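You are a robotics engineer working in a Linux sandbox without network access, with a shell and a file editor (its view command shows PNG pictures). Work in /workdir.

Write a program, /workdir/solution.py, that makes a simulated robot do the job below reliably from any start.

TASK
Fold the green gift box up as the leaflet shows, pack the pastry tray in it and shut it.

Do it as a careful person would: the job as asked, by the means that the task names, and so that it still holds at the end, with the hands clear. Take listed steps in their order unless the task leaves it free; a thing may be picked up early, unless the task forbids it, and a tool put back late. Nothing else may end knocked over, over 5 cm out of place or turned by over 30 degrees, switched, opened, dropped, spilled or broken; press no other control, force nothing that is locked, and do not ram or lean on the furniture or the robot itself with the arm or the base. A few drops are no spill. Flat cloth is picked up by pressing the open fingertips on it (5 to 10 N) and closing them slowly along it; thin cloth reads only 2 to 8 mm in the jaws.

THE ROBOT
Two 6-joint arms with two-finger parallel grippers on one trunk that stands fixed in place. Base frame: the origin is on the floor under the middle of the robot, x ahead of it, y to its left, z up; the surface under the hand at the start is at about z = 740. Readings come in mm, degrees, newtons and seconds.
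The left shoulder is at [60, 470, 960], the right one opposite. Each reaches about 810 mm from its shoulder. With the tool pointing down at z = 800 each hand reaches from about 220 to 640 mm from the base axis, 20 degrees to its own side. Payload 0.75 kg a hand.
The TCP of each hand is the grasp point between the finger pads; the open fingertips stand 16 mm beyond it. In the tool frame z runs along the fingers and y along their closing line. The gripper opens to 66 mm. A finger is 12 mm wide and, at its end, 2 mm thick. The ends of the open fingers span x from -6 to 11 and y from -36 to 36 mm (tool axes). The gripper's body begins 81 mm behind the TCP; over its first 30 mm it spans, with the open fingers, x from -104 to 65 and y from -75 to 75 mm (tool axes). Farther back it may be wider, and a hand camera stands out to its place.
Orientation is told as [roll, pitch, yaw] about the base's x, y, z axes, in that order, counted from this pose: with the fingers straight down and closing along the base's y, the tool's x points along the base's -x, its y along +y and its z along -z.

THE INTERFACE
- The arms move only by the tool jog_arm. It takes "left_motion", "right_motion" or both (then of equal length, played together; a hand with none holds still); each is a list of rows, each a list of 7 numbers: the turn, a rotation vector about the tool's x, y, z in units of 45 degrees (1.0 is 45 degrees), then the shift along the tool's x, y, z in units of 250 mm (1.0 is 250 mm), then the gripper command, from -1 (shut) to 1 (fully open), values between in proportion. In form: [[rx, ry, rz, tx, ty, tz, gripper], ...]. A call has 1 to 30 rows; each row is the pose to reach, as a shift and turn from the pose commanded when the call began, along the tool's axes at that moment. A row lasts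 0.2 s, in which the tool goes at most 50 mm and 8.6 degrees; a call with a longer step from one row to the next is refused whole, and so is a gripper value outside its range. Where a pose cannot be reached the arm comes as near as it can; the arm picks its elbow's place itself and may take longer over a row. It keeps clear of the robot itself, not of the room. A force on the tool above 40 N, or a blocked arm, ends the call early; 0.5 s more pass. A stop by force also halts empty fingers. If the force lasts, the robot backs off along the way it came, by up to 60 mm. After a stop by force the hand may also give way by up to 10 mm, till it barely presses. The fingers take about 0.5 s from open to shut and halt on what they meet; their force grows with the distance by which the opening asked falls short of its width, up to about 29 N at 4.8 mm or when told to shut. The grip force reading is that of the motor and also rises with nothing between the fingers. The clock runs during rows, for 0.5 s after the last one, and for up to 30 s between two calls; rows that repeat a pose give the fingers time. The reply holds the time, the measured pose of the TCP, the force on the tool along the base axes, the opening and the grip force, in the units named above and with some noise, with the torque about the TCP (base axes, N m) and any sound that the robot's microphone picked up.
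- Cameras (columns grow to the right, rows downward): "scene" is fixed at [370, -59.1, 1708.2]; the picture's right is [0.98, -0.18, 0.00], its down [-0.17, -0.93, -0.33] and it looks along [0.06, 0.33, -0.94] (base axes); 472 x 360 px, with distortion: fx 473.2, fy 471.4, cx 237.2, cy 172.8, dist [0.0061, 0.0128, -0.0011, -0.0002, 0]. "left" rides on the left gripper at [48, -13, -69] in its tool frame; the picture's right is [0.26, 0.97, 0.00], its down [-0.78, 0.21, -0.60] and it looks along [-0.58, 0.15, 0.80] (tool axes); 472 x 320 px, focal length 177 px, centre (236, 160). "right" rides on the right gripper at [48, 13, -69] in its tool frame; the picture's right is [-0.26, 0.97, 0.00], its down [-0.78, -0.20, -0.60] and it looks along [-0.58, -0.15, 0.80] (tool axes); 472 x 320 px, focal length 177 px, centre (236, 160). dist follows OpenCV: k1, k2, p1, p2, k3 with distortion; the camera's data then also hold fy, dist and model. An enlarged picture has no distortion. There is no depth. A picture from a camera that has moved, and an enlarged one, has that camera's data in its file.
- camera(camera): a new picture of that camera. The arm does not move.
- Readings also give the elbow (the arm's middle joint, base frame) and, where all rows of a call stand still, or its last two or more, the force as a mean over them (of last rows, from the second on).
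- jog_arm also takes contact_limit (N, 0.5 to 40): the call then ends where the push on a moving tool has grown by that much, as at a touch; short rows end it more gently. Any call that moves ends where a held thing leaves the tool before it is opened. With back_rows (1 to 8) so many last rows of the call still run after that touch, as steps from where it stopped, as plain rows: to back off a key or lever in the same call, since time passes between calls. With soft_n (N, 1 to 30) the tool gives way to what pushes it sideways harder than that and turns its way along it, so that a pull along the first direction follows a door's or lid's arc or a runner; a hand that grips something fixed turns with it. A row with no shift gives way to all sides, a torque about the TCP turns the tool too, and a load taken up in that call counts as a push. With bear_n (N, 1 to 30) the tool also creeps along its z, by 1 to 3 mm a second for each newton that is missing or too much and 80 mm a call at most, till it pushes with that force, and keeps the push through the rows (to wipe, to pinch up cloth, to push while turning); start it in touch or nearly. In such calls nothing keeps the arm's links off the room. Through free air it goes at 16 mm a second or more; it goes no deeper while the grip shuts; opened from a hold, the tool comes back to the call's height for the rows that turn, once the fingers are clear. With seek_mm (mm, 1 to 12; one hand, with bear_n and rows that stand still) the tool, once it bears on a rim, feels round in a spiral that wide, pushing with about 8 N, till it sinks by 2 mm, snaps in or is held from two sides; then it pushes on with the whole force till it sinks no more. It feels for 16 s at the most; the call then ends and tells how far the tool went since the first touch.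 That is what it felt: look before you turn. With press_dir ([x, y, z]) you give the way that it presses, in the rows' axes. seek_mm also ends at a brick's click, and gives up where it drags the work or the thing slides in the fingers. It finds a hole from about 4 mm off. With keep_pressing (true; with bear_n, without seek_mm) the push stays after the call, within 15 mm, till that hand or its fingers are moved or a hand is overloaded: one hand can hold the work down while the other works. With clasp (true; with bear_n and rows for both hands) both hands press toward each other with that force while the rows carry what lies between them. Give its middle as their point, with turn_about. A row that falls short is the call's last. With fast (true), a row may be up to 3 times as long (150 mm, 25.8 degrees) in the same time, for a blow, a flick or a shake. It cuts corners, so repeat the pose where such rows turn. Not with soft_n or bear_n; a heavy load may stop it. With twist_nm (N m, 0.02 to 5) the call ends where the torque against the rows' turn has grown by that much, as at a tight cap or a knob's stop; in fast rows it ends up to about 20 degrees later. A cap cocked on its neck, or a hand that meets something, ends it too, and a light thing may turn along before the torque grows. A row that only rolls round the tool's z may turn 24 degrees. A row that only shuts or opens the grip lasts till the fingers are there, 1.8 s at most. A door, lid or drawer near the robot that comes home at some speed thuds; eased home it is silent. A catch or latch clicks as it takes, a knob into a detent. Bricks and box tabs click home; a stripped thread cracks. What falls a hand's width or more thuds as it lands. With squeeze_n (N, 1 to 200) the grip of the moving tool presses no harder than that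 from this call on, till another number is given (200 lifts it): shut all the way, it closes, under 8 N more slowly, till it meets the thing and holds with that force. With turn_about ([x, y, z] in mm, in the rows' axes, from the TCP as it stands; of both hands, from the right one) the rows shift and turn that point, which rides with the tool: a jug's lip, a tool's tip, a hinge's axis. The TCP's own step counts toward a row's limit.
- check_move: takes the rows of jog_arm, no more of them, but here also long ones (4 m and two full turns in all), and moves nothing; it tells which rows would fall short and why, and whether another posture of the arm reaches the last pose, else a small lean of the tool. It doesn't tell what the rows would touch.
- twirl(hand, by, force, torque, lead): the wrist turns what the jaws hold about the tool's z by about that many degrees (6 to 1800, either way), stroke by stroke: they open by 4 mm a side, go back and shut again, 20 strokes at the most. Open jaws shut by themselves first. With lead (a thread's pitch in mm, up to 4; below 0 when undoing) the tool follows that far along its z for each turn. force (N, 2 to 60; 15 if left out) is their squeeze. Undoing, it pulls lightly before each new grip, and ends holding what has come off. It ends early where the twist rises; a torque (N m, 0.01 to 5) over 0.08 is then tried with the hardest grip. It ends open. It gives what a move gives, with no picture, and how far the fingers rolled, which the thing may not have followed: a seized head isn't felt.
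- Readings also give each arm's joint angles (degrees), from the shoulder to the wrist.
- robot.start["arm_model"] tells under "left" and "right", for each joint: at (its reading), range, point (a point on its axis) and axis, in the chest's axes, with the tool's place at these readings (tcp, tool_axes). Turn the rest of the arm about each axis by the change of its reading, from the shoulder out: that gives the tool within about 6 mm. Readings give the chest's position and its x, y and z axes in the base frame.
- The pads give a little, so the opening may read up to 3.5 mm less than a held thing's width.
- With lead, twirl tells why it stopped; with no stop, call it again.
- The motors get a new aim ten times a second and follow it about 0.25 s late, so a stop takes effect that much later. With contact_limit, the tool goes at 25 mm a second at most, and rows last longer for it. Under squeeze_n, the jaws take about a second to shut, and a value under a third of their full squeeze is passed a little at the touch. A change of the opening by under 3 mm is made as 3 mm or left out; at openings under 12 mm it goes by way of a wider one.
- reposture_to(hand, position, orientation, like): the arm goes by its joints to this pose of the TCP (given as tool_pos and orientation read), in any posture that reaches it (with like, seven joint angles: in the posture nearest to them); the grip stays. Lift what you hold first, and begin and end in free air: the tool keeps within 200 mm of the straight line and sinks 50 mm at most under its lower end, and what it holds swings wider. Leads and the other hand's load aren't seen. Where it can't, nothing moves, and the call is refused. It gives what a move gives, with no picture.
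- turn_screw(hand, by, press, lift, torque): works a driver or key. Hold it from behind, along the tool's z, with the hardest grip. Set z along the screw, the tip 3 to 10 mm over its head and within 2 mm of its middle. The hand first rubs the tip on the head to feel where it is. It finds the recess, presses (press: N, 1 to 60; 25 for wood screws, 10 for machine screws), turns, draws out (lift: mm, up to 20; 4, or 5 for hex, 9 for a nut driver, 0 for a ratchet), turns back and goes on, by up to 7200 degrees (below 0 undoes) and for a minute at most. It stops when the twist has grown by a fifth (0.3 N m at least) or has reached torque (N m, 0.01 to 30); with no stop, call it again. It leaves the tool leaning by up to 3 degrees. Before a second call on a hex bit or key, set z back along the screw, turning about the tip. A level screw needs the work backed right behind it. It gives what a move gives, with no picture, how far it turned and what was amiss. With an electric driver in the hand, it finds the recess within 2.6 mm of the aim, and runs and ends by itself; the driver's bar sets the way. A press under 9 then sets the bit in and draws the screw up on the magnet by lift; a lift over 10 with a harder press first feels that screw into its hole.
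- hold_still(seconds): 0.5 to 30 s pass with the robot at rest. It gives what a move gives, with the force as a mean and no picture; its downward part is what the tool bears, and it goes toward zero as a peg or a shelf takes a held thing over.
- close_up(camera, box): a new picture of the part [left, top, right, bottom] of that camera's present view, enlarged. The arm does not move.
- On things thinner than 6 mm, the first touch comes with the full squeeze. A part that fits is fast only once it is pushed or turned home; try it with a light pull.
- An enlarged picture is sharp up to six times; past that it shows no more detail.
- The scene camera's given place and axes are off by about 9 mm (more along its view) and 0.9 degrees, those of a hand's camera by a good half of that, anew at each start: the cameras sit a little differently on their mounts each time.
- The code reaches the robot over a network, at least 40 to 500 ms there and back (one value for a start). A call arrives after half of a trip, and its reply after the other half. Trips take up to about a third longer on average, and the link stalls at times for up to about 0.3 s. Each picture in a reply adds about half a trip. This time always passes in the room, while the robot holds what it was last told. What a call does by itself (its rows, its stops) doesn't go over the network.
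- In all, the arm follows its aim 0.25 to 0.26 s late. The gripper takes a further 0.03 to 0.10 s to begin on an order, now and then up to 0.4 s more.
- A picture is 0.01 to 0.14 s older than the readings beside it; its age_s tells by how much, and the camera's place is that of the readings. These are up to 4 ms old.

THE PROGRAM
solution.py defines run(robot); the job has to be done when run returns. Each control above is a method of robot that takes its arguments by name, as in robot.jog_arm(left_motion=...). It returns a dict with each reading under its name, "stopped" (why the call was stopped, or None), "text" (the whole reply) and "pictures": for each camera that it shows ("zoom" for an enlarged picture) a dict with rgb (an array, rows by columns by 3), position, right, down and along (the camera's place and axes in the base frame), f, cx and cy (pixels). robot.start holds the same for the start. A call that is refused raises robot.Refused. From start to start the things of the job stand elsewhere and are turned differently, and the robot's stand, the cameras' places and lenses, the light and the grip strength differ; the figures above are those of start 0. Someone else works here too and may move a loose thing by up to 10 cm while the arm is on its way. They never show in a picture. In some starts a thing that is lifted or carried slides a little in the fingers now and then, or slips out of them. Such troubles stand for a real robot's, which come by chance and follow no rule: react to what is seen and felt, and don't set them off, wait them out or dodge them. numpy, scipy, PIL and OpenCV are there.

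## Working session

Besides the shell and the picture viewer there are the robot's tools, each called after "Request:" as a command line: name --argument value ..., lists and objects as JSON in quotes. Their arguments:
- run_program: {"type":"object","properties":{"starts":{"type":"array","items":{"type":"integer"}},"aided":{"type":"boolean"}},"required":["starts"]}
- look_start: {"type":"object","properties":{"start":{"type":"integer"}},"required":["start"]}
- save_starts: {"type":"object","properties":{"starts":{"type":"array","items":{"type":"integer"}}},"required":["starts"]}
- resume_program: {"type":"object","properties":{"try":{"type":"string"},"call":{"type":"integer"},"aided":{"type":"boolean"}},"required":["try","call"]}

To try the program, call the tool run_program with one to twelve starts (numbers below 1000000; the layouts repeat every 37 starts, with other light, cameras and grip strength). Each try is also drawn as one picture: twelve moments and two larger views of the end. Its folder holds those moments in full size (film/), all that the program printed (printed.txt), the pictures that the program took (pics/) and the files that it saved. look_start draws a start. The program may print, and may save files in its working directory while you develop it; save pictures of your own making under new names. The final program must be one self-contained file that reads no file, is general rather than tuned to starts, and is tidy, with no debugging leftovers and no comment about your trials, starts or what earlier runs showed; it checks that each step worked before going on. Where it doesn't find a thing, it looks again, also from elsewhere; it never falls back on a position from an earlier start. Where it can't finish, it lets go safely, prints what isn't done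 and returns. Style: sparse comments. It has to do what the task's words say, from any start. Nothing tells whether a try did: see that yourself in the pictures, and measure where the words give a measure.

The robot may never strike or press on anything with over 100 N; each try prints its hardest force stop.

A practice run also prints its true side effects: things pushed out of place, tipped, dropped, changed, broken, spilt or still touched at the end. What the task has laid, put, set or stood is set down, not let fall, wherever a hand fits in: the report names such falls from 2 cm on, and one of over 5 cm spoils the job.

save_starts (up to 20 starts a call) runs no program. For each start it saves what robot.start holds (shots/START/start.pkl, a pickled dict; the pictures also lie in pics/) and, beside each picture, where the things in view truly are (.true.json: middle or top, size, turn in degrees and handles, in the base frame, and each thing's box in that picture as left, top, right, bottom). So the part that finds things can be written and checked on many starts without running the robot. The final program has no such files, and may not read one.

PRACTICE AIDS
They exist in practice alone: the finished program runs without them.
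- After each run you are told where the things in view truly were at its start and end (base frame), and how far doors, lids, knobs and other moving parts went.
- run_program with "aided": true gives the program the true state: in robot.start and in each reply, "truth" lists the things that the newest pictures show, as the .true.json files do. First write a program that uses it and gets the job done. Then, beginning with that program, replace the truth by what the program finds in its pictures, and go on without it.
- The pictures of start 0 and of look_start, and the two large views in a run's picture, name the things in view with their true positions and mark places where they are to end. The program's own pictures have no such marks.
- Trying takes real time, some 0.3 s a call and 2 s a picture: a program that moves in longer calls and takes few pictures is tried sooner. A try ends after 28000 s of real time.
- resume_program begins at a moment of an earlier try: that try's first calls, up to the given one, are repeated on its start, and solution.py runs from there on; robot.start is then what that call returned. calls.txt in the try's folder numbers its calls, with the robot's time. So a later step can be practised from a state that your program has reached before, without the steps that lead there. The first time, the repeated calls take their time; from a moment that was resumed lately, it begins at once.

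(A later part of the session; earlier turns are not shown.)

Request:
run_program --starts '[9,14,23,24]' --aided true

```text
start 9: the program ran to its end; ended at 824 s after 463 calls; force stops 3, the hardest at 40 N; side effects: none; picture: runs/050_start9/film.png
truly, at the start (base frame, mm): green gift box middle [243.0, 219.0, 741.0], turned -94.0 degrees; pastry tray middle [486.0, -86.0, 754.0], turned -147.0 degrees; green gift box inside top [247.0, 219.0, 743.0], turned -94.0 degrees; green gift box right inner wall middle [232.0, 43.0, 741.0], turned to -0.0 degrees (shut 90.0, open 0.0); green gift box right wall top middle [234.0, 73.0, 741.0], turned to -0.0 degrees (shut 90.0, open 0.0); green gift box right back ear middle [314.0, 107.0, 741.0], turned to 0.0 degrees (shut 90.0, open 0.0); green gift box right outer wall middle [236.0, 104.0, 741.0], turned to -0.0 degrees (shut 90.0, open 0.0); green gift box right lid wing middle [394.0, 113.0, 741.0], turned to 0.0 degrees (shut 90.0, open 0.0); green gift box left back ear middle [328.0, 321.0, 741.0], turned to 0.0 degrees (shut 90.0, open 0.0); green gift box left lid wing middle [406.0, 306.0, 741.0], turned to 0.0 degrees (shut 90.0, open 0.0); green gift box back wall middle [322.0, 214.0, 741.0], turned to -0.0 degrees (shut 90.0, open 0.0); green gift box left wall top middle [253.0, 366.0, 741.0], turned to -0.0 degrees (shut 90.0, open 0.0); green gift box left inner wall middle [255.0, 396.0, 741.0], turned to -0.0 degrees (shut 90.0, open 0.0); green gift box left outer wall middle [251.0, 335.0, 741.0], turned to -0.0 degrees (shut 90.0, open 0.0); green gift box lid middle [400.0, 209.0, 741.0], turned to -0.0 degrees (shut 90.0, open 0.0); green gift box front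 wall middle [165.0, 224.0, 741.0], turned to 0.0 degrees (shut 90.0, open 0.0)
truly, at the end (base frame, mm): leaflet middle [660.0, 272.0, 873.0], turned -87.0 degrees; green gift box right wall top middle [391.0, 84.0, 796.0], turned to 91.5 degrees (shut 90.0, open 0.0); green gift box left wall top middle [382.0, -86.0, 796.0], turned to 93.9 degrees (shut 90.0, open 0.0); green gift box right outer wall middle [391.0, 87.0, 769.0], turned to 89.5 degrees (shut 90.0, open 0.0); green gift box left outer wall middle [382.0, -90.0, 769.0], turned to 89.5 degrees (shut 90.0, open 0.0); green gift box right inner wall middle [390.0, 80.0, 770.0], turned to 87.8 degrees (shut 90.0, open 0.0); green gift box right lid wing middle [389.0, 75.0, 774.0], turned to 91.5 degrees (shut 90.0, open 0.0); green gift box left inner wall middle [383.0, -82.0, 769.0], turned to 85.3 degrees (shut 90.0, open 0.0); green gift box left lid wing middle [382.0, -77.0, 774.0], turned to 93.4 degrees (shut 90.0, open 0.0)
truly, parts that move: green gift box right inner wall turns from 90 (shut) to 0 (open) degrees: -0 at the start, -0 to 109 on the way, 87.8 at the end; green gift box right wall top turns from 90 (shut) to 0 (open) degrees: -0 at the start, -0.3 to 99.4 on the way, 91.5 at the end; green gift box right back ear turns from 90 (shut) to 0 (open) degrees: 0 at the start, -67.6 to 149.8 on the way, 89.4 at the end; green gift box right outer wall turns from 90 (shut) to 0 (open) degrees: -0 at the start, -0.1 to 90.5 on the way, 89.5 at the end; green gift box right lid wing turns from 90 (shut) to 0 (open) degrees: 0 at the start, 0 to 155.4 on the way, 91.5 at the end; green gift box left back ear turns from 90 (shut) to 0 (open) degrees: 0 at the start, -67.6 to 90 on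 the way, 89.4 at the end; green gift box left lid wing turns from 90 (shut) to 0 (open) degrees: 0 at the start, 0 to 159.2 on the way, 93.4 at the end; green gift box back wall turns from 90 (shut) to 0 (open) degrees: -0 at the start, -0 to 159.5 on the way, 91.2 at the end
Trying again: stopped in row 3 (left hand): the force on the tool passed its limit at 40 N (the readings are from after the stop); the commanded pose is now the measured one
Trying again: stopped in row 3 (left hand): the force on the tool passed its limit at 40 N (the readings are from after the stop); the commanded pose is now the measured one
Trying again: stopped in row 3 (left hand): the force on the tool passed its limit at 40 N (the readings are from after the stop); the commanded pose is now the measured one
Trying again: the front panel stands at only 6 degrees
Trying again: the right wall did not click home

start 14: the program ran to its end; ended at 677 s after 369 calls; force stops 0; side effects: none; picture: runs/050_start14/film.png
truly, at the start (base frame, mm): green gift box middle [362.0, -15.0, 741.0], turned -121.0 degrees; pastry tray middle [243.0, -284.0, 754.0], turned -112.0 degrees; green gift box inside top [365.0, -17.0, 743.0], turned -121.0 degrees; green gift box right lid wing middle [446.0, -179.0, 741.0], turned to 0.0 degrees (shut 90.0, open 0.0); green gift box right back ear middle [373.0, -147.0, 741.0], turned to 0.0 degrees (shut 90.0, open 0.0); green gift box right inner wall middle [271.0, -167.0, 741.0], turned to -0.0 degrees (shut 90.0, open 0.0); green gift box front wall middle [294.0, 26.0, 741.0], turned to 0.0 degrees (shut 90.0, open 0.0); green gift box left front ear middle [350.0, 117.0, 741.0], turned to -0.0 degrees (shut 90.0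, open 0.0); green gift box right wall top middle [286.0, -141.0, 741.0], turned to -0.0 degrees (shut 90.0, open 0.0); green gift box right outer wall middle [302.0, -114.0, 741.0], turned to -0.0 degrees (shut 90.0, open 0.0); green gift box right front ear middle [240.0, -67.0, 741.0], turned to -0.0 degrees (shut 90.0, open 0.0); green gift box left outer wall middle [421.0, 85.0, 741.0], turned to -0.0 degrees (shut 90.0, open 0.0); green gift box left wall top middle [437.0, 111.0, 741.0], turned to -0.0 degrees (shut 90.0, open 0.0); green gift box tuck flap middle [559.0, -133.0, 741.0], turned to -0.0 degrees (shut 90.0, open 0.0); green gift box lid middle [496.0, -95.0, 741.0], turned to -0.0 degrees (shut 90.0, open 0.0); green gift box left inner wall middle [452.0, 137.0, 741.0], turned to -0.0 degrees (shut 90.0, open 0.0)
truly, at the end (base frame, mm): green gift box middle [395.0, 6.0, 741.0], turned 90.0 degrees; green gift box right wall top middle [395.0, 91.0, 796.0], turned to 94.6 degrees (shut 90.0, open 0.0); green gift box left wall top middle [394.0, -79.0, 796.0], turned to 93.3 degrees (shut 90.0, open 0.0); green gift box right outer wall middle [395.0, 95.0, 769.0], turned to 89.5 degrees (shut 90.0, open 0.0); green gift box left outer wall middle [394.0, -82.0, 769.0], turned to 89.5 degrees (shut 90.0, open 0.0); green gift box right inner wall middle [395.0, 88.0, 769.0], turned to 84.6 degrees (shut 90.0, open 0.0); green gift box left back ear middle [366.0, -79.0, 767.0], turned to 89.4 degrees (shut 90.0, open 0.0); green gift box right lid wing middle [394.0, 83.0, 774.0], turned to 90.1 degrees (shut 90.0, open 0.0); green gift box left inner wall middle [394.0, -75.0, 769.0], turned to 86.0 degrees (shut 90.0, open 0.0); green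 gift box left lid wing middle [393.0, -71.0, 774.0], turned to 88.9 degrees (shut 90.0, open 0.0); nougat tin middle [730.0, -450.0, 770.0], turned -115.0 degrees
truly, parts that move: green gift box right lid wing turns from 90 (shut) to 0 (open) degrees: 0 at the start, 0 to 153.8 on the way, 90.1 at the end; green gift box right back ear turns from 90 (shut) to 0 (open) degrees: 0 at the start, -73 to 90 on the way, 89.4 at the end; green gift box right inner wall turns from 90 (shut) to 0 (open) degrees: -0 at the start, -0 to 108.8 on the way, 84.6 at the end; green gift box front wall turns from 90 (shut) to 0 (open) degrees: 0 at the start, 0 to 151.5 on the way, 89.3 at the end; green gift box left front ear turns from 90 (shut) to 0 (open) degrees: -0 at the start, -46.9 to 158.7 on the way, 89.4 at the end; green gift box right wall top turns from 90 (shut) to 0 (open) degrees: -0 at the start, -0.3 to 99.2 on the way, 94.6 at the end; green gift box right outer wall turns from 90 (shut) to 0 (open) degrees: -0 at the start, -0.1 to 90.4 on the way, 89.5 at the end; green gift box right front ear turns from 90 (shut) to 0 (open) degrees: -0 at the start, -46.9 to 153.7 on the way, 89.4 at the end
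Trying again: stopped in row 9 (right hand): the held thing left the tool; the commanded pose is now the measured one

start 23: the program ran to its end; ended at 628 s after 369 calls; force stops 0; side effects: none; picture: runs/050_start23/film.png
truly, at the start (base frame, mm): green gift box middle [395.0, 115.0, 741.0], turned 3.0 degrees; pastry tray middle [408.0, -86.0, 754.0], turned -151.0 degrees; green gift box inside top [395.0, 119.0, 743.0], turned 3.0 degrees; green gift box lid middle [388.0, 271.0, 741.0], turned to -0.0 degrees (shut 90.0, open 0.0); green gift box right lid wing middle [485.0, 276.0, 741.0], turned to 0.0 degrees (shut 90.0, open 0.0); green gift box back wall middle [391.0, 194.0, 741.0], turned to -0.0 degrees (shut 90.0, open 0.0); green gift box tuck flap middle [385.0, 345.0, 741.0], turned to -0.0 degrees (shut 90.0, open 0.0); green gift box right back ear middle [499.0, 197.0, 741.0], turned to 0.0 degrees (shut 90.0, open 0.0); green gift box left lid wing middle [291.0, 267.0, 741.0], turned to 0.0 degrees (shut 90.0, open 0.0); green gift box left back ear middle [284.0, 188.0, 741.0], turned to 0.0 degrees (shut 90.0, open 0.0); green gift box right outer wall middle [511.0, 120.0, 741.0], turned to -0.0 degrees (shut 90.0, open 0.0); green gift box right wall top middle [542.0, 122.0, 741.0], turned to -0.0 degrees (shut 90.0, open 0.0); green gift box left front ear middle [291.0, 33.0, 741.0], turned to -0.0 degrees (shut 90.0, open 0.0); green gift box left outer wall middle [279.0, 110.0, 741.0], turned to -0.0 degrees (shut 90.0, open 0.0); green gift box right inner wall middle [572.0, 123.0, 741.0], turned to -0.0 degrees (shut 90.0, open 0.0); green gift box left wall top middle [248.0, 108.0, 741.0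], turned to -0.0 degrees (shut 90.0, open 0.0)
truly, at the end (base frame, mm): green gift box middle [385.0, 2.0, 741.0], turned 89.0 degrees; green gift box right wall top middle [387.0, 87.0, 796.0], turned to 94.5 degrees (shut 90.0, open 0.0); green gift box left wall top middle [383.0, -83.0, 797.0], turned to 86.1 degrees (shut 90.0, open 0.0); green gift box right outer wall middle [387.0, 91.0, 769.0], turned to 89.5 degrees (shut 90.0, open 0.0); green gift box right back ear middle [359.0, 88.0, 767.0], turned to 89.4 degrees (shut 90.0, open 0.0); green gift box left outer wall middle [383.0, -86.0, 769.0], turned to 89.5 degrees (shut 90.0, open 0.0); green gift box right inner wall middle [387.0, 84.0, 769.0], turned to 84.7 degrees (shut 90.0, open 0.0); green gift box right lid wing middle [386.0, 78.0, 774.0], turned to 92.8 degrees (shut 90.0, open 0.0); green gift box left inner wall middle [383.0, -79.0, 770.0], turned to 93.1 degrees (shut 90.0, open 0.0); green gift box left lid wing middle [383.0, -75.0, 774.0], turned to 90.4 degrees (shut 90.0, open 0.0)
truly, parts that move: green gift box lid turns from 90 (shut) to 0 (open) degrees: -0 at the start, -92.1 to 91.4 on the way, 91.4 at the end; green gift box right lid wing turns from 90 (shut) to 0 (open) degrees: 0 at the start, 0 to 158.3 on the way, 92.8 at the end; green gift box back wall turns from 90 (shut) to 0 (open) degrees: -0 at the start, -0 to 161.2 on the way, 91.1 at the end; green gift box tuck flap turns from 90 (shut) to 0 (open) degrees: -0 at the start, -4.8 to 112.8 on the way, 88.1 at the end; green gift box right back ear turns from 90 (shut) to 0 (open) degrees: 0 at the start, -73.7 to 90 on the way, 89.4 at the end; green gift box left lid wing turns from 90 (shut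) to 0 (open) degrees: 0 at the start, 0 to 154.7 on the way, 90.4 at the end; green gift box left back ear turns from 90 (shut) to 0 (open) degrees: 0 at the start, -73.7 to 155.7 on the way, 89.4 at the end; green gift box right outer wall turns from 90 (shut) to 0 (open) degrees: -0 at the start, -0.1 to 90.4 on the way, 89.5 at the end
Trying again: the left back ear panel stands at only 20 degrees
Trying again: the left back ear panel stands at only 30 degrees

start 24: the program ran to its end; ended at 113 s after 105 calls; force stops 0; side effects: none; picture: runs/050_start24/film.png
truly, at the start (base frame, mm): green gift box middle [292.0, 196.0, 741.0], turned -69.0 degrees; pastry tray middle [241.0, -246.0, 754.0], turned 7.0 degrees; green gift box inside top [296.0, 197.0, 743.0], turned -69.0 degrees; green gift box left lid wing middle [404.0, 342.0, 741.0], turned to 0.0 degrees (shut 90.0, open 0.0); green gift box tuck flap middle [507.0, 278.0, 741.0], turned to -0.0 degrees (shut 90.0, open 0.0); green gift box left back ear middle [326.0, 324.0, 741.0], turned to 0.0 degrees (shut 90.0, open 0.0); green gift box lid middle [438.0, 252.0, 741.0], turned to -0.0 degrees (shut 90.0, open 0.0); green gift box back wall middle [366.0, 224.0, 741.0], turned to -0.0 degrees (shut 90.0, open 0.0); green gift box left outer wall middle [251.0, 304.0, 741.0], turned to -0.0 degrees (shut 90.0, open 0.0); green gift box left wall top middle [240.0, 333.0, 741.0], turned to -0.0 degrees (shut 90.0, open 0.0); green gift box left inner wall middle [229.0, 361.0, 741.0], turned to -0.0 degrees (shut 90.0, open 0.0); green gift box right lid wing middle [474.0, 161.0, 741.0], turned to 0.0 degrees (shut 90.0, open 0.0); nougat tin middle [730.0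, -350.0, 770.0], turned -115.0 degrees; leaflet middle [682.0, 206.0, 873.0], turned -85.0 degrees; green gift box right back ear middle [403.0, 123.0, 741.0], turned to 0.0 degrees (shut 90.0, open 0.0); green gift box left front ear middle [181.0, 268.0, 741.0], turned to -0.0 degrees (shut 90.0, open 0.0)
truly, at the end (base frame, mm): green gift box middle [292.0, 196.0, 741.0], turned -69.0 degrees; pastry tray middle [241.0, -246.0, 754.0], turned 7.0 degrees; green gift box inside top [296.0, 197.0, 743.0], turned -69.0 degrees; green gift box left back ear middle [326.0, 324.0, 741.0], turned to 0.0 degrees (shut 90.0, open 0.0); green gift box left lid wing middle [404.0, 342.0, 741.0], turned to 0.0 degrees (shut 90.0, open 0.0); green gift box left inner wall middle [229.0, 361.0, 741.0], turned to -0.0 degrees (shut 90.0, open 0.0); green gift box left wall top middle [240.0, 333.0, 741.0], turned to -0.0 degrees (shut 90.0, open 0.0); green gift box left outer wall middle [251.0, 304.0, 741.0], turned to -0.0 degrees (shut 90.0, open 0.0); green gift box lid middle [438.0, 252.0, 741.0], turned to -0.0 degrees (shut 90.0, open 0.0); green gift box back wall middle [366.0, 224.0, 741.0], turned to -0.0 degrees (shut 90.0, open 0.0); green gift box left front ear middle [181.0, 268.0, 741.0], turned to -0.0 degrees (shut 90.0, open 0.0); green gift box tuck flap middle [507.0, 278.0, 741.0], turned to -0.0 degrees (shut 90.0, open 0.0); green gift box front wall middle [219.0, 167.0, 741.0], turned to 0.0 degrees (shut 90.0, open 0.0); green gift box right lid wing middle [474.0, 161.0, 741.0], turned to 0.0 degrees (shut 90.0, open 0.0); green gift box right back ear middle [403.0, 123.0, 741.0], turned to 0.0 degrees (shut 90.0, open 0.0); green gift box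 right outer wall middle [334.0, 87.0, 741.0], turned to -0.0 degrees (shut 90.0, open 0.0)
truly, parts that move: green gift box left lid wing turns from 90 (shut) to 0 (open) degrees: 0 at the start, 0 to 0 on the way, 0 at the end; green gift box tuck flap turns from 90 (shut) to 0 (open) degrees: -0 at the start, -0 to -0 on the way, -0 at the end; green gift box left back ear turns from 90 (shut) to 0 (open) degrees: 0 at the start, 0 to 0 on the way, 0 at the end; green gift box lid turns from 90 (shut) to 0 (open) degrees: -0 at the start, -0 to -0 on the way, -0 at the end; green gift box back wall turns from 90 (shut) to 0 (open) degrees: -0 at the start, -0 to -0 on the way, -0 at the end; green gift box left outer wall turns from 90 (shut) to 0 (open) degrees: -0 at the start, -0 to -0 on the way, -0 at the end; green gift box left wall top turns from 90 (shut) to 0 (open) degrees: -0 at the start, -0 to -0 on the way, -0 at the end; green gift box left inner wall turns from 90 (shut) to 0 (open) degrees: -0 at the start, -0 to -0 on the way, -0 at the end
Trying again: the tray could not be seen closely
Trying again: the tray could not be seen closely
Trying again: the tray is no longer under the hand
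Trying again: the tray could not be seen closely
Trying again: the tray is no longer under the hand
```

```bash
cd /workdir && ./sm 4
```

```text
050_start14: [10 stopped in row 9 (right hand): the held thing left the tool;] DONE
050_start23: [6 the left back ear panel stands at only 20 degrees] [6 the left back ear panel stands at only 30 degrees] DONE
050_start24: [1 the tray could not be seen closely] [1 the tray could not be seen closely] [1 the tray is no longer under the hand] [1 the tray could not be seen closely] [1 the tray is no longer under the hand] GAVE UP
050_start9: [2 stopped in row 3 (left hand): the force on the tool passed i] [2 stopped in row 3 (left hand): the force on the tool passed i] [2 stopped in row 3 (left hand): the force on the tool passed i] [3 the front panel stands at only 6 degrees] [8 the right wall did not click home] DONE
```

```bash
cd /workdir && ./lg 050_start9 0 260 | cut -c1-170 | head -50; ./lg 050_start9 470 600 | cut -c1-170 | head -30; TRAY=1 ./lg 050_start24 | cut -c1-120 | head -24
```

```text
== runs/050_start9
## 0 find the box t=0
 3 located | 243,219 y-4 | est 248,196 y-3 
 7 survey | 243,219 y-4 | est 243,214 y-2 
 n 3 4 misfit 1.1140719460296986
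 13 survey | 243,219 y-4 | est 245,220 y-3 
 n 6 7 misfit 1.47954447716774
## 1 clear the tray away t=13
 tray [488 -83 213] 0.7504374
 tray [490 -86 213] 0.8637995
 tray [491 -86 213] 0.82639253
 27 at tray r[262 -291 18] e[1 0 3] F[-1 0 2] w66 | 243,219 y-4 
 30 gripped r[262 -292 15] e[0 0 0] F[4 3 3] w55 | 243,219 y-4 
 36 set down r[265 -537 15] e[0 -1 1] F[-3 0 6] w55 | 243,219 y-4 
## 2 lay the blank out t=44
 44 located | 243,219 y-4 | est 244,220 y-3 
 47 look 348 0.96 | 243,219 y-4 | est 244,220 y-3 
 !! stopped in row 3 (left hand): the force on the tool passed its limit at 40 N (the readings []
 ** FAILED stopped in row 3 (left hand): the force on the tool passed its limit at 40 N (the readings are from after the stop); the commanded pose is now the mea
 63 located | 248,214 y-4 | est 249,214 y-3 
 63 located | 248,214 y-4 | est 249,214 y-3 
 67 look 351 0.95 | 248,214 y-4 | est 249,214 y-3 
 !! stopped in row 3 (left hand): the force on the tool passed its limit at 40 N (the readings []
 ** FAILED stopped in row 3 (left hand): the force on the tool passed its limit at 40 N (the readings are from after the stop); the commanded pose is now the mea
 83 located | 253,207 y-3 | est 253,207 y-3 
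 83 located | 253,207 y-3 | est 253,207 y-3 
 87 look 354 0.92 | 253,207 y-3 | est 253,207 y-3 
 !! stopped in row 3 (left hand): the force on the tool passed its limit at 40 N (the readings []
 ** FAILED stopped in row 3 (left hand): the force on the tool passed its limit at 40 N (the readings are from after the stop); the commanded pose is now the mea
102 located | 258,196 y-4 | est 259,196 y-3 
102 located | 258,196 y-4 | est 259,196 y-3 
107 look 337 0.92 | 258,196 y-4 | est 259,197 y-3 
114 slid l[82 -185 0] e[5 9 -2] F[-5 10 8] w0 | 303,20 y-3 
120 located | 302,17 y-2 | est 305,18 y-2 
124 look 321 0.90 | 302,17 y-2 | est 305,17 y-2 
133 slid l[-10 154 1] e[3 5 -1 ] F[7 -2 2] w0 r[164 -15 3] e[4 -9 0] F[-6 -10 11] w0 | 343,37 y67
139 located | 343,37 y68 | est 345,38 y68 
143 look 406 0.94 | 343,37 y68 | est 345,38 y68 
149 slid l[108 92 2] e[6 -1 -0] F[1 -6 2] w0 r[28 -175 4] e[-6 -6 0] F[-14 5 11] w0 | 348,15 y84 
155 located | 349,14 y85 | est 351,16 y85 
160 survey | 349,14 y85 | est 351,17 y85 
 n 9 11 misfit 1.608925848303424
166 survey | 349,14 y85 | est 351,17 y85 
 n 12 15 misfit 1.6254463400591637
173 survey | 349,14 y85 | est 351,17 y85 
 n 15 19 misfit 1.6263523594707698
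## 3 raise the front wall t=173
180 look 381 0.94 | 349,14 y85 | est 351,17 y85 
185 holding l[16 -29 1] e[0 -1 -1] F[0 -2 12] w0 | 349,14 y85 
188 bearing r[-73 -28 5] e[0 -0 -0] F[-23 10 6] w66 | 349,15 y85 
== runs/050_start9
471 borne r[-0 80 3] e[0 -0 -9] F[0 2 12] w10 | 378,4 y180 Lt=82 Li=99 RFe=77 RBe=84 F=87
478 look 299 0.95 | 379,10 y180 Lt=81 Li=98 RFe=77 RBe=84 | est 381,13 y180 lid=-45 tuck=4 RFe=85 RBe=85
487 pressed r[0 84 57] e[0 -0 0] F[3 4 7] w0 | 379,10 y180 RFe=77 RBe=84
492 look 269 0.96 | 379,10 y180 RFe=77 RBe=84 | est 382,13 y180 lid=-44 tuck=4 RFe=85 RBe=85
## 8 lock the right wall t=492
496 look 365 0.94 | 379,10 y180 RFe=77 lid=-44 | est 382,13 y180 lid=-44 tuck=4 RFe=85 RBe=85
501 holding r[-9 26 2] e[2 -1 -0] F[3 2 14] w0 | 379,10 y180 RFe=77 RBe=84 lid=-44
504 bearing l[-18 -170 5] e[0 -0 -0] F[8 -15 8] w66 | 379,9 y180 RFe=77 RBe=84 lid=-44
507 pried l[-19 -146 51] e[-1 0 -0] F[1 -8 0] w66 | 379,8 y180 Rt=16 Ri=39 RFe=77 RBe=84
511 look 252 0.94 | 379,8 y180 Rt=2 Ri=14 RFe=77 RBe=84 lid=-44 | est 382,11 y180 lid=-44 tuck=4 RFe=85 RBe=85 Ri=8
519 rolled l[-4 -73 16] e[-4 -1 2] F[4 -7 6] w35 | 380,8 y180 Rt=99 Ri=45
524 pinched l[-2 -76 16] e[-2 8 4] F[4 -5 8] w23 | 378,4 y180 Rt=98 Ri=62
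526 pinched down l[-2 -76 16] e[-2 8 4] F[-5 6 18] w23 | 378,4 y180 Rt=98 Ri=62
530 borne l[-2 -75 13] e[-0 1 -3] F[2 -3 18] w26 | 379,4 y180 Ri=67
537 look 200 0.80 | 380,-3 y180 Rt=70 Ri=109 | est 384,-1 y179 F=91 lid=-43 tuck=4
546 pressed l[0 -84 56] e[0 0 -0] F[2 -3 7] w0 | 380,-3 y180 Rt=70 Ri=108
551 look 222 0.97 | 379,-2 y180 Rt=70 Ri=109 | est 383,1 y180 lid=-44 tuck=4
 ** FAILED the right wall did not click home
556 located | 379,-2 y180 Rt=70 Ri=109 | est 383,1 y180 lid=-44 tuck=4
561 look 532 0.94 | 379,-2 y180 Rt=70 Ri=109 lid=-44 | est 382,1 y180 lid=-44 tuck=4
572 look 307 0.95 | 379,-2 y180 Rt=70 Ri=109 lid=-44 | est 382,1 y180 lid=-44 tuck=4
576 holding r[-10 27 2] e[1 -1 -0] F[0 1 15] w0 | 379,-2 y180 Rt=70 Ri=109 lid=-44
579 look 213 0.91 | 379,-2 y180 Rt=70 Ri=109 lid=-44 | est 383,1 y180 lid=-44 tuck=4
587 rolled l[-1 -74 12] e[-1 -2 -1] F[5 -7 4] w35 | 379,-2 y180 Rt=70 Ri=79 Ro=87 lid=-44
591 pinched l[0 -84 10] e[0 0 -2] F[5 -6 3] w9 | 378,-5 y181 Rt=76 Ri=104
 !! ['heard: click']
596 borne l[0 -85 2] e[-0 -0 -7] F[1 -2 15] w10 | 378,-5 y181 Rt=81 Ri=100
== runs/050_start24
## 0 find the box t=0
 2 located | 292,196 y21 tray 241,-246,754 y7 t0 | est 300,175 y21 
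 6 survey | 292,196 y21 tray 241,-246,754 y7 t0 | est 288,188 y22 
 n 3 4 misfit 1.5844800981639995
 11 survey | 292,196 y21 tray 241,-246,754 y7 t0 | est 287,194 y21 
 n 6 7 misfit 1.8379455564781897
## 1 clear the tray away t=12
 tray [260 -245 8] 0.64079005
 tray [237 -249 8] 0.6503857
 tray [260 -245 8] 0.66679746
 tray [237 -249 8] 0.65206176
 tray [260 -245 8] 0.66533667
 tray [237 -249 8] 0.65063953
 ** FAILED the tray could not be seen closely
 34 located | 292,196 y21 tray 241,-246,754 y7 t0 | est 287,194 y21 
 tray [260 -245 8] 0.63961107
 tray [237 -249 8] 0.6552629
 tray [260 -245 8] 0.66361535
 tray [237 -249 8] 0.6556301
 tray [260 -245 8] 0.6745802
 tray [237 -249 8] 0.65408146
 ** FAILED the tray could not be seen closely
 53 located | 292,196 y21 tray 241,-246,754 y7 t0 | est 287,194 y21 
```

```bash
cd /workdir && TRAY=1 ./lg 050_start14 430 540 | cut -c1-170 | head -30; ./lg 050_start23 215 330 | cut -c1-200 | head -30
```

```text
== runs/050_start14
434 look 598 0.97 | 381,0 y180 tray 487,-324,754 y-91 t0 lid=-47 | est 381,-1 y179 lid=-47 tuck=3
## 10 pack the tray t=435
 tray [484 -326 269] 0.8006697
 tray [484 -327 269] 0.7757354
448 at tray r[-106 324 16] e[-0 0 1] F[0 0 3] w66 | 381,0 y180 tray 487,-324,754 y-91 t0 lid=-47 tuck=3
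450 gripped r[-105 324 15] e[-0 0 0] F[1 0 4] w55 | 381,0 y180 tray 488,-324,754 y-91 t0 lid=-47 tuck=3
 !! stopped in row 9 (right hand): the held thing left the tool; the commanded pose is now the []
 ** FAILED stopped in row 9 (right hand): the held thing left the tool; the commanded pose is now the measured one
470 located | 381,0 y180 tray 414,-238,754 y-90 t0 | est 381,-1 y179 lid=-47 tuck=3
475 look 557 0.97 | 381,0 y180 tray 414,-238,754 y-90 t0 lid=-47 tuck=3 | est 381,-1 y179 lid=-47 tuck=3
 tray [410 -240 269] 0.768474
 tray [411 -239 270] 0.8029741
 tray [411 -240 270] 0.7746277
495 at tray r[-32 239 16] e[-1 1 1] F[0 -1 3] w66 | 381,0 y180 tray 414,-238,754 y-90 t0 lid=-47 tuck=3
498 gripped r[-31 239 15] e[0 1 0] F[2 3 4] w55 | 381,0 y180 tray 415,-238,754 y-90 t0 lid=-47 tuck=3
502 look 140 0.67 | 381,0 y180 tray 382,3,828 y-90 t1 lid=-47 | est 381,-1 y179 lid=-47 tuck=3
 tray [379 1 269 ] 0.5757479
502 over box -1 r[0 -1 89] e[-2 -1 1] F[10 14 0] w55 | 381,0 y180 tray 382,3,828 y-90 t1 lid=-47
507 set down r[2 0 18] e[-0 -0 2] F[0 -1 3] w55 | 381,0 y180 tray 381,1,757 y-90 t0 lid=-47
515 look 182 0.95 | 381,0 y180 tray 381,1,757 y-90 t0 | est 381,-1 y179 lid=-47 tuck=3
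 tray [380 -0 270 ] 0.61636466
## 11 fold the left wing t=515
520 look 383 0.79 | 381,0 y180 tray 381,1,757 y-90 t0 lid=-47 tuck=3 | est 381,-1 y179 lid=-47 tuck=3
529 look 221 0.92 | box 384,3,743 y180 t1 tray 385,4,758 y-90 t1 lid=-18 tuck=3 | est 385,1 y179 lid=-15 tuck=3
== runs/050_start23
215 swept l[-28 -54 13] e[-1 1 3] F[5 -7 3] w0 | 378,5 y180 RFe=152 LFe=-22 LBe=-38 F=83 B=87 lid=-45
226 swept l[28 -52 14] e[1 3 4] F[6 -6 3] w0 | 378,5 y180 RFe=102 LFe=-22 LBe=-38 B=83 lid=-46
228 look 357 0.87 | 378,5 y180 RFe=76 LFe=-22 LBe=-38 F=81 B=83 lid=-46 | est 380,3 y179 F=82 B=83 lid=-46 tuck=5 LFe=-21 LBe=-33 RFe=84 RBe=85
## 6 fold the left ears t=232
233 look 404 0.90 | 378,5 y180 RFe=76 RBe=84 LFe=-22 F=81 B=83 lid=-46 | est 380,4 y179 F=82 B=83 lid=-46 tuck=5 LFe=-21 LBe=-33 RFe=84 RBe=85
237 holding l[-9 -38 4 ] e[2 1 0] F[2 -1 14] w0 | 378,5 y180 RFe=76 RBe=84 LFe=-22 F=81 B=83 lid=-46
244 swept r[-30 54 12] e[-1 -1 2] F[3 5 2] w0 | 378,5 y180 RFe=76 RBe=84 LFe=154 F=83 B=83 lid=-46
256 swept r[31 54 14] e[2 -1 4 ] F[6 7 4] w0 | 378,5 y180 RFe=76 RBe=84 LFe=87 F=83 B=82 lid=-46
258 look 368 0.87 | 378,5 y180 RFe=76 RBe=84 LFe=85 F=83 B=82 lid=-46 | est 380,4 y179 F=83 B=82 lid=-47 tuck=5 LFe=87 LBe=20 RFe=84 RBe=85
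 ** FAILED the left back ear panel stands at only 20 degrees
272 located | 378,5 y180 RFe=76 RBe=84 LFe=85 LBe=87 | est 380,4 y179 F=83 B=82 lid=-47 tuck=5 LFe=87 LBe=20 RFe=84 RBe=85
276 look 825 0.97 | 378,5 y180 RFe=76 RBe=84 LFe=85 LBe=87 lid=-46 | est 380,4 y179 F=84 B=82 lid=-46 tuck=5 LFe=87 LBe=20 RFe=84 RBe=87
285 look 475 0.93 | 378,5 y180 RFe=76 RBe=84 LBe=87 F=83 B=82 lid=-46 | est 380,4 y179 F=84 B=82 lid=-46 tuck=5 LFe=87 LBe=20 RFe=84 RBe=87
289 holding l[-11 -39 3] e[0 0 0] F[-4 3 15] w0 | 378,5 y180 RFe=76 RBe=84 LFe=85 LBe=87 F=83 B=82
296 swept r[30 53 12] e[1 -2 2] F[6 6 2] w0 | 378,5 y180 RFe=76 RBe=84 LFe=87 LBe=156 F=83 B=82 lid=-46
298 look 331 0.84 | 378,5 y180 RFe=76 RBe=84 LFe=74 LBe=92 F=84 B=82 | est 380,3 y179 F=84 B=82 lid=-47 tuck=5 LFe=87 LBe=30 RFe=84 RBe=87
 ** FAILED the left back ear panel stands at only 30 degrees
312 located | 378,4 y180 RFe=76 RBe=84 LFe=74 LBe=92 | est 380,3 y179 F=84 B=82 lid=-47 tuck=5 LFe=87 LBe=30 RFe=84 RBe=87
316 look 820 0.97 | 378,4 y180 RFe=76 RBe=84 LFe=74 LBe=92 lid=-46 | est 380,3 y179 F=84 B=82 lid=-46 tuck=5 LFe=86 LBe=30 RFe=84
325 look 458 0.92 | 378,4 y180 RFe=76 RBe=84 LBe=92 F=84 B=82 lid=-46 | est 380,3 y179 F=84 B=82 lid=-46 tuck=5 LFe=86 LBe=30 RFe=84
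329 holding l[-10 -38 4] e[1 1 0] F[-1 1 16] w0 | 378,4 y180 RFe=76 RBe=84 LFe=74 LBe=92 F=84 B=82
```

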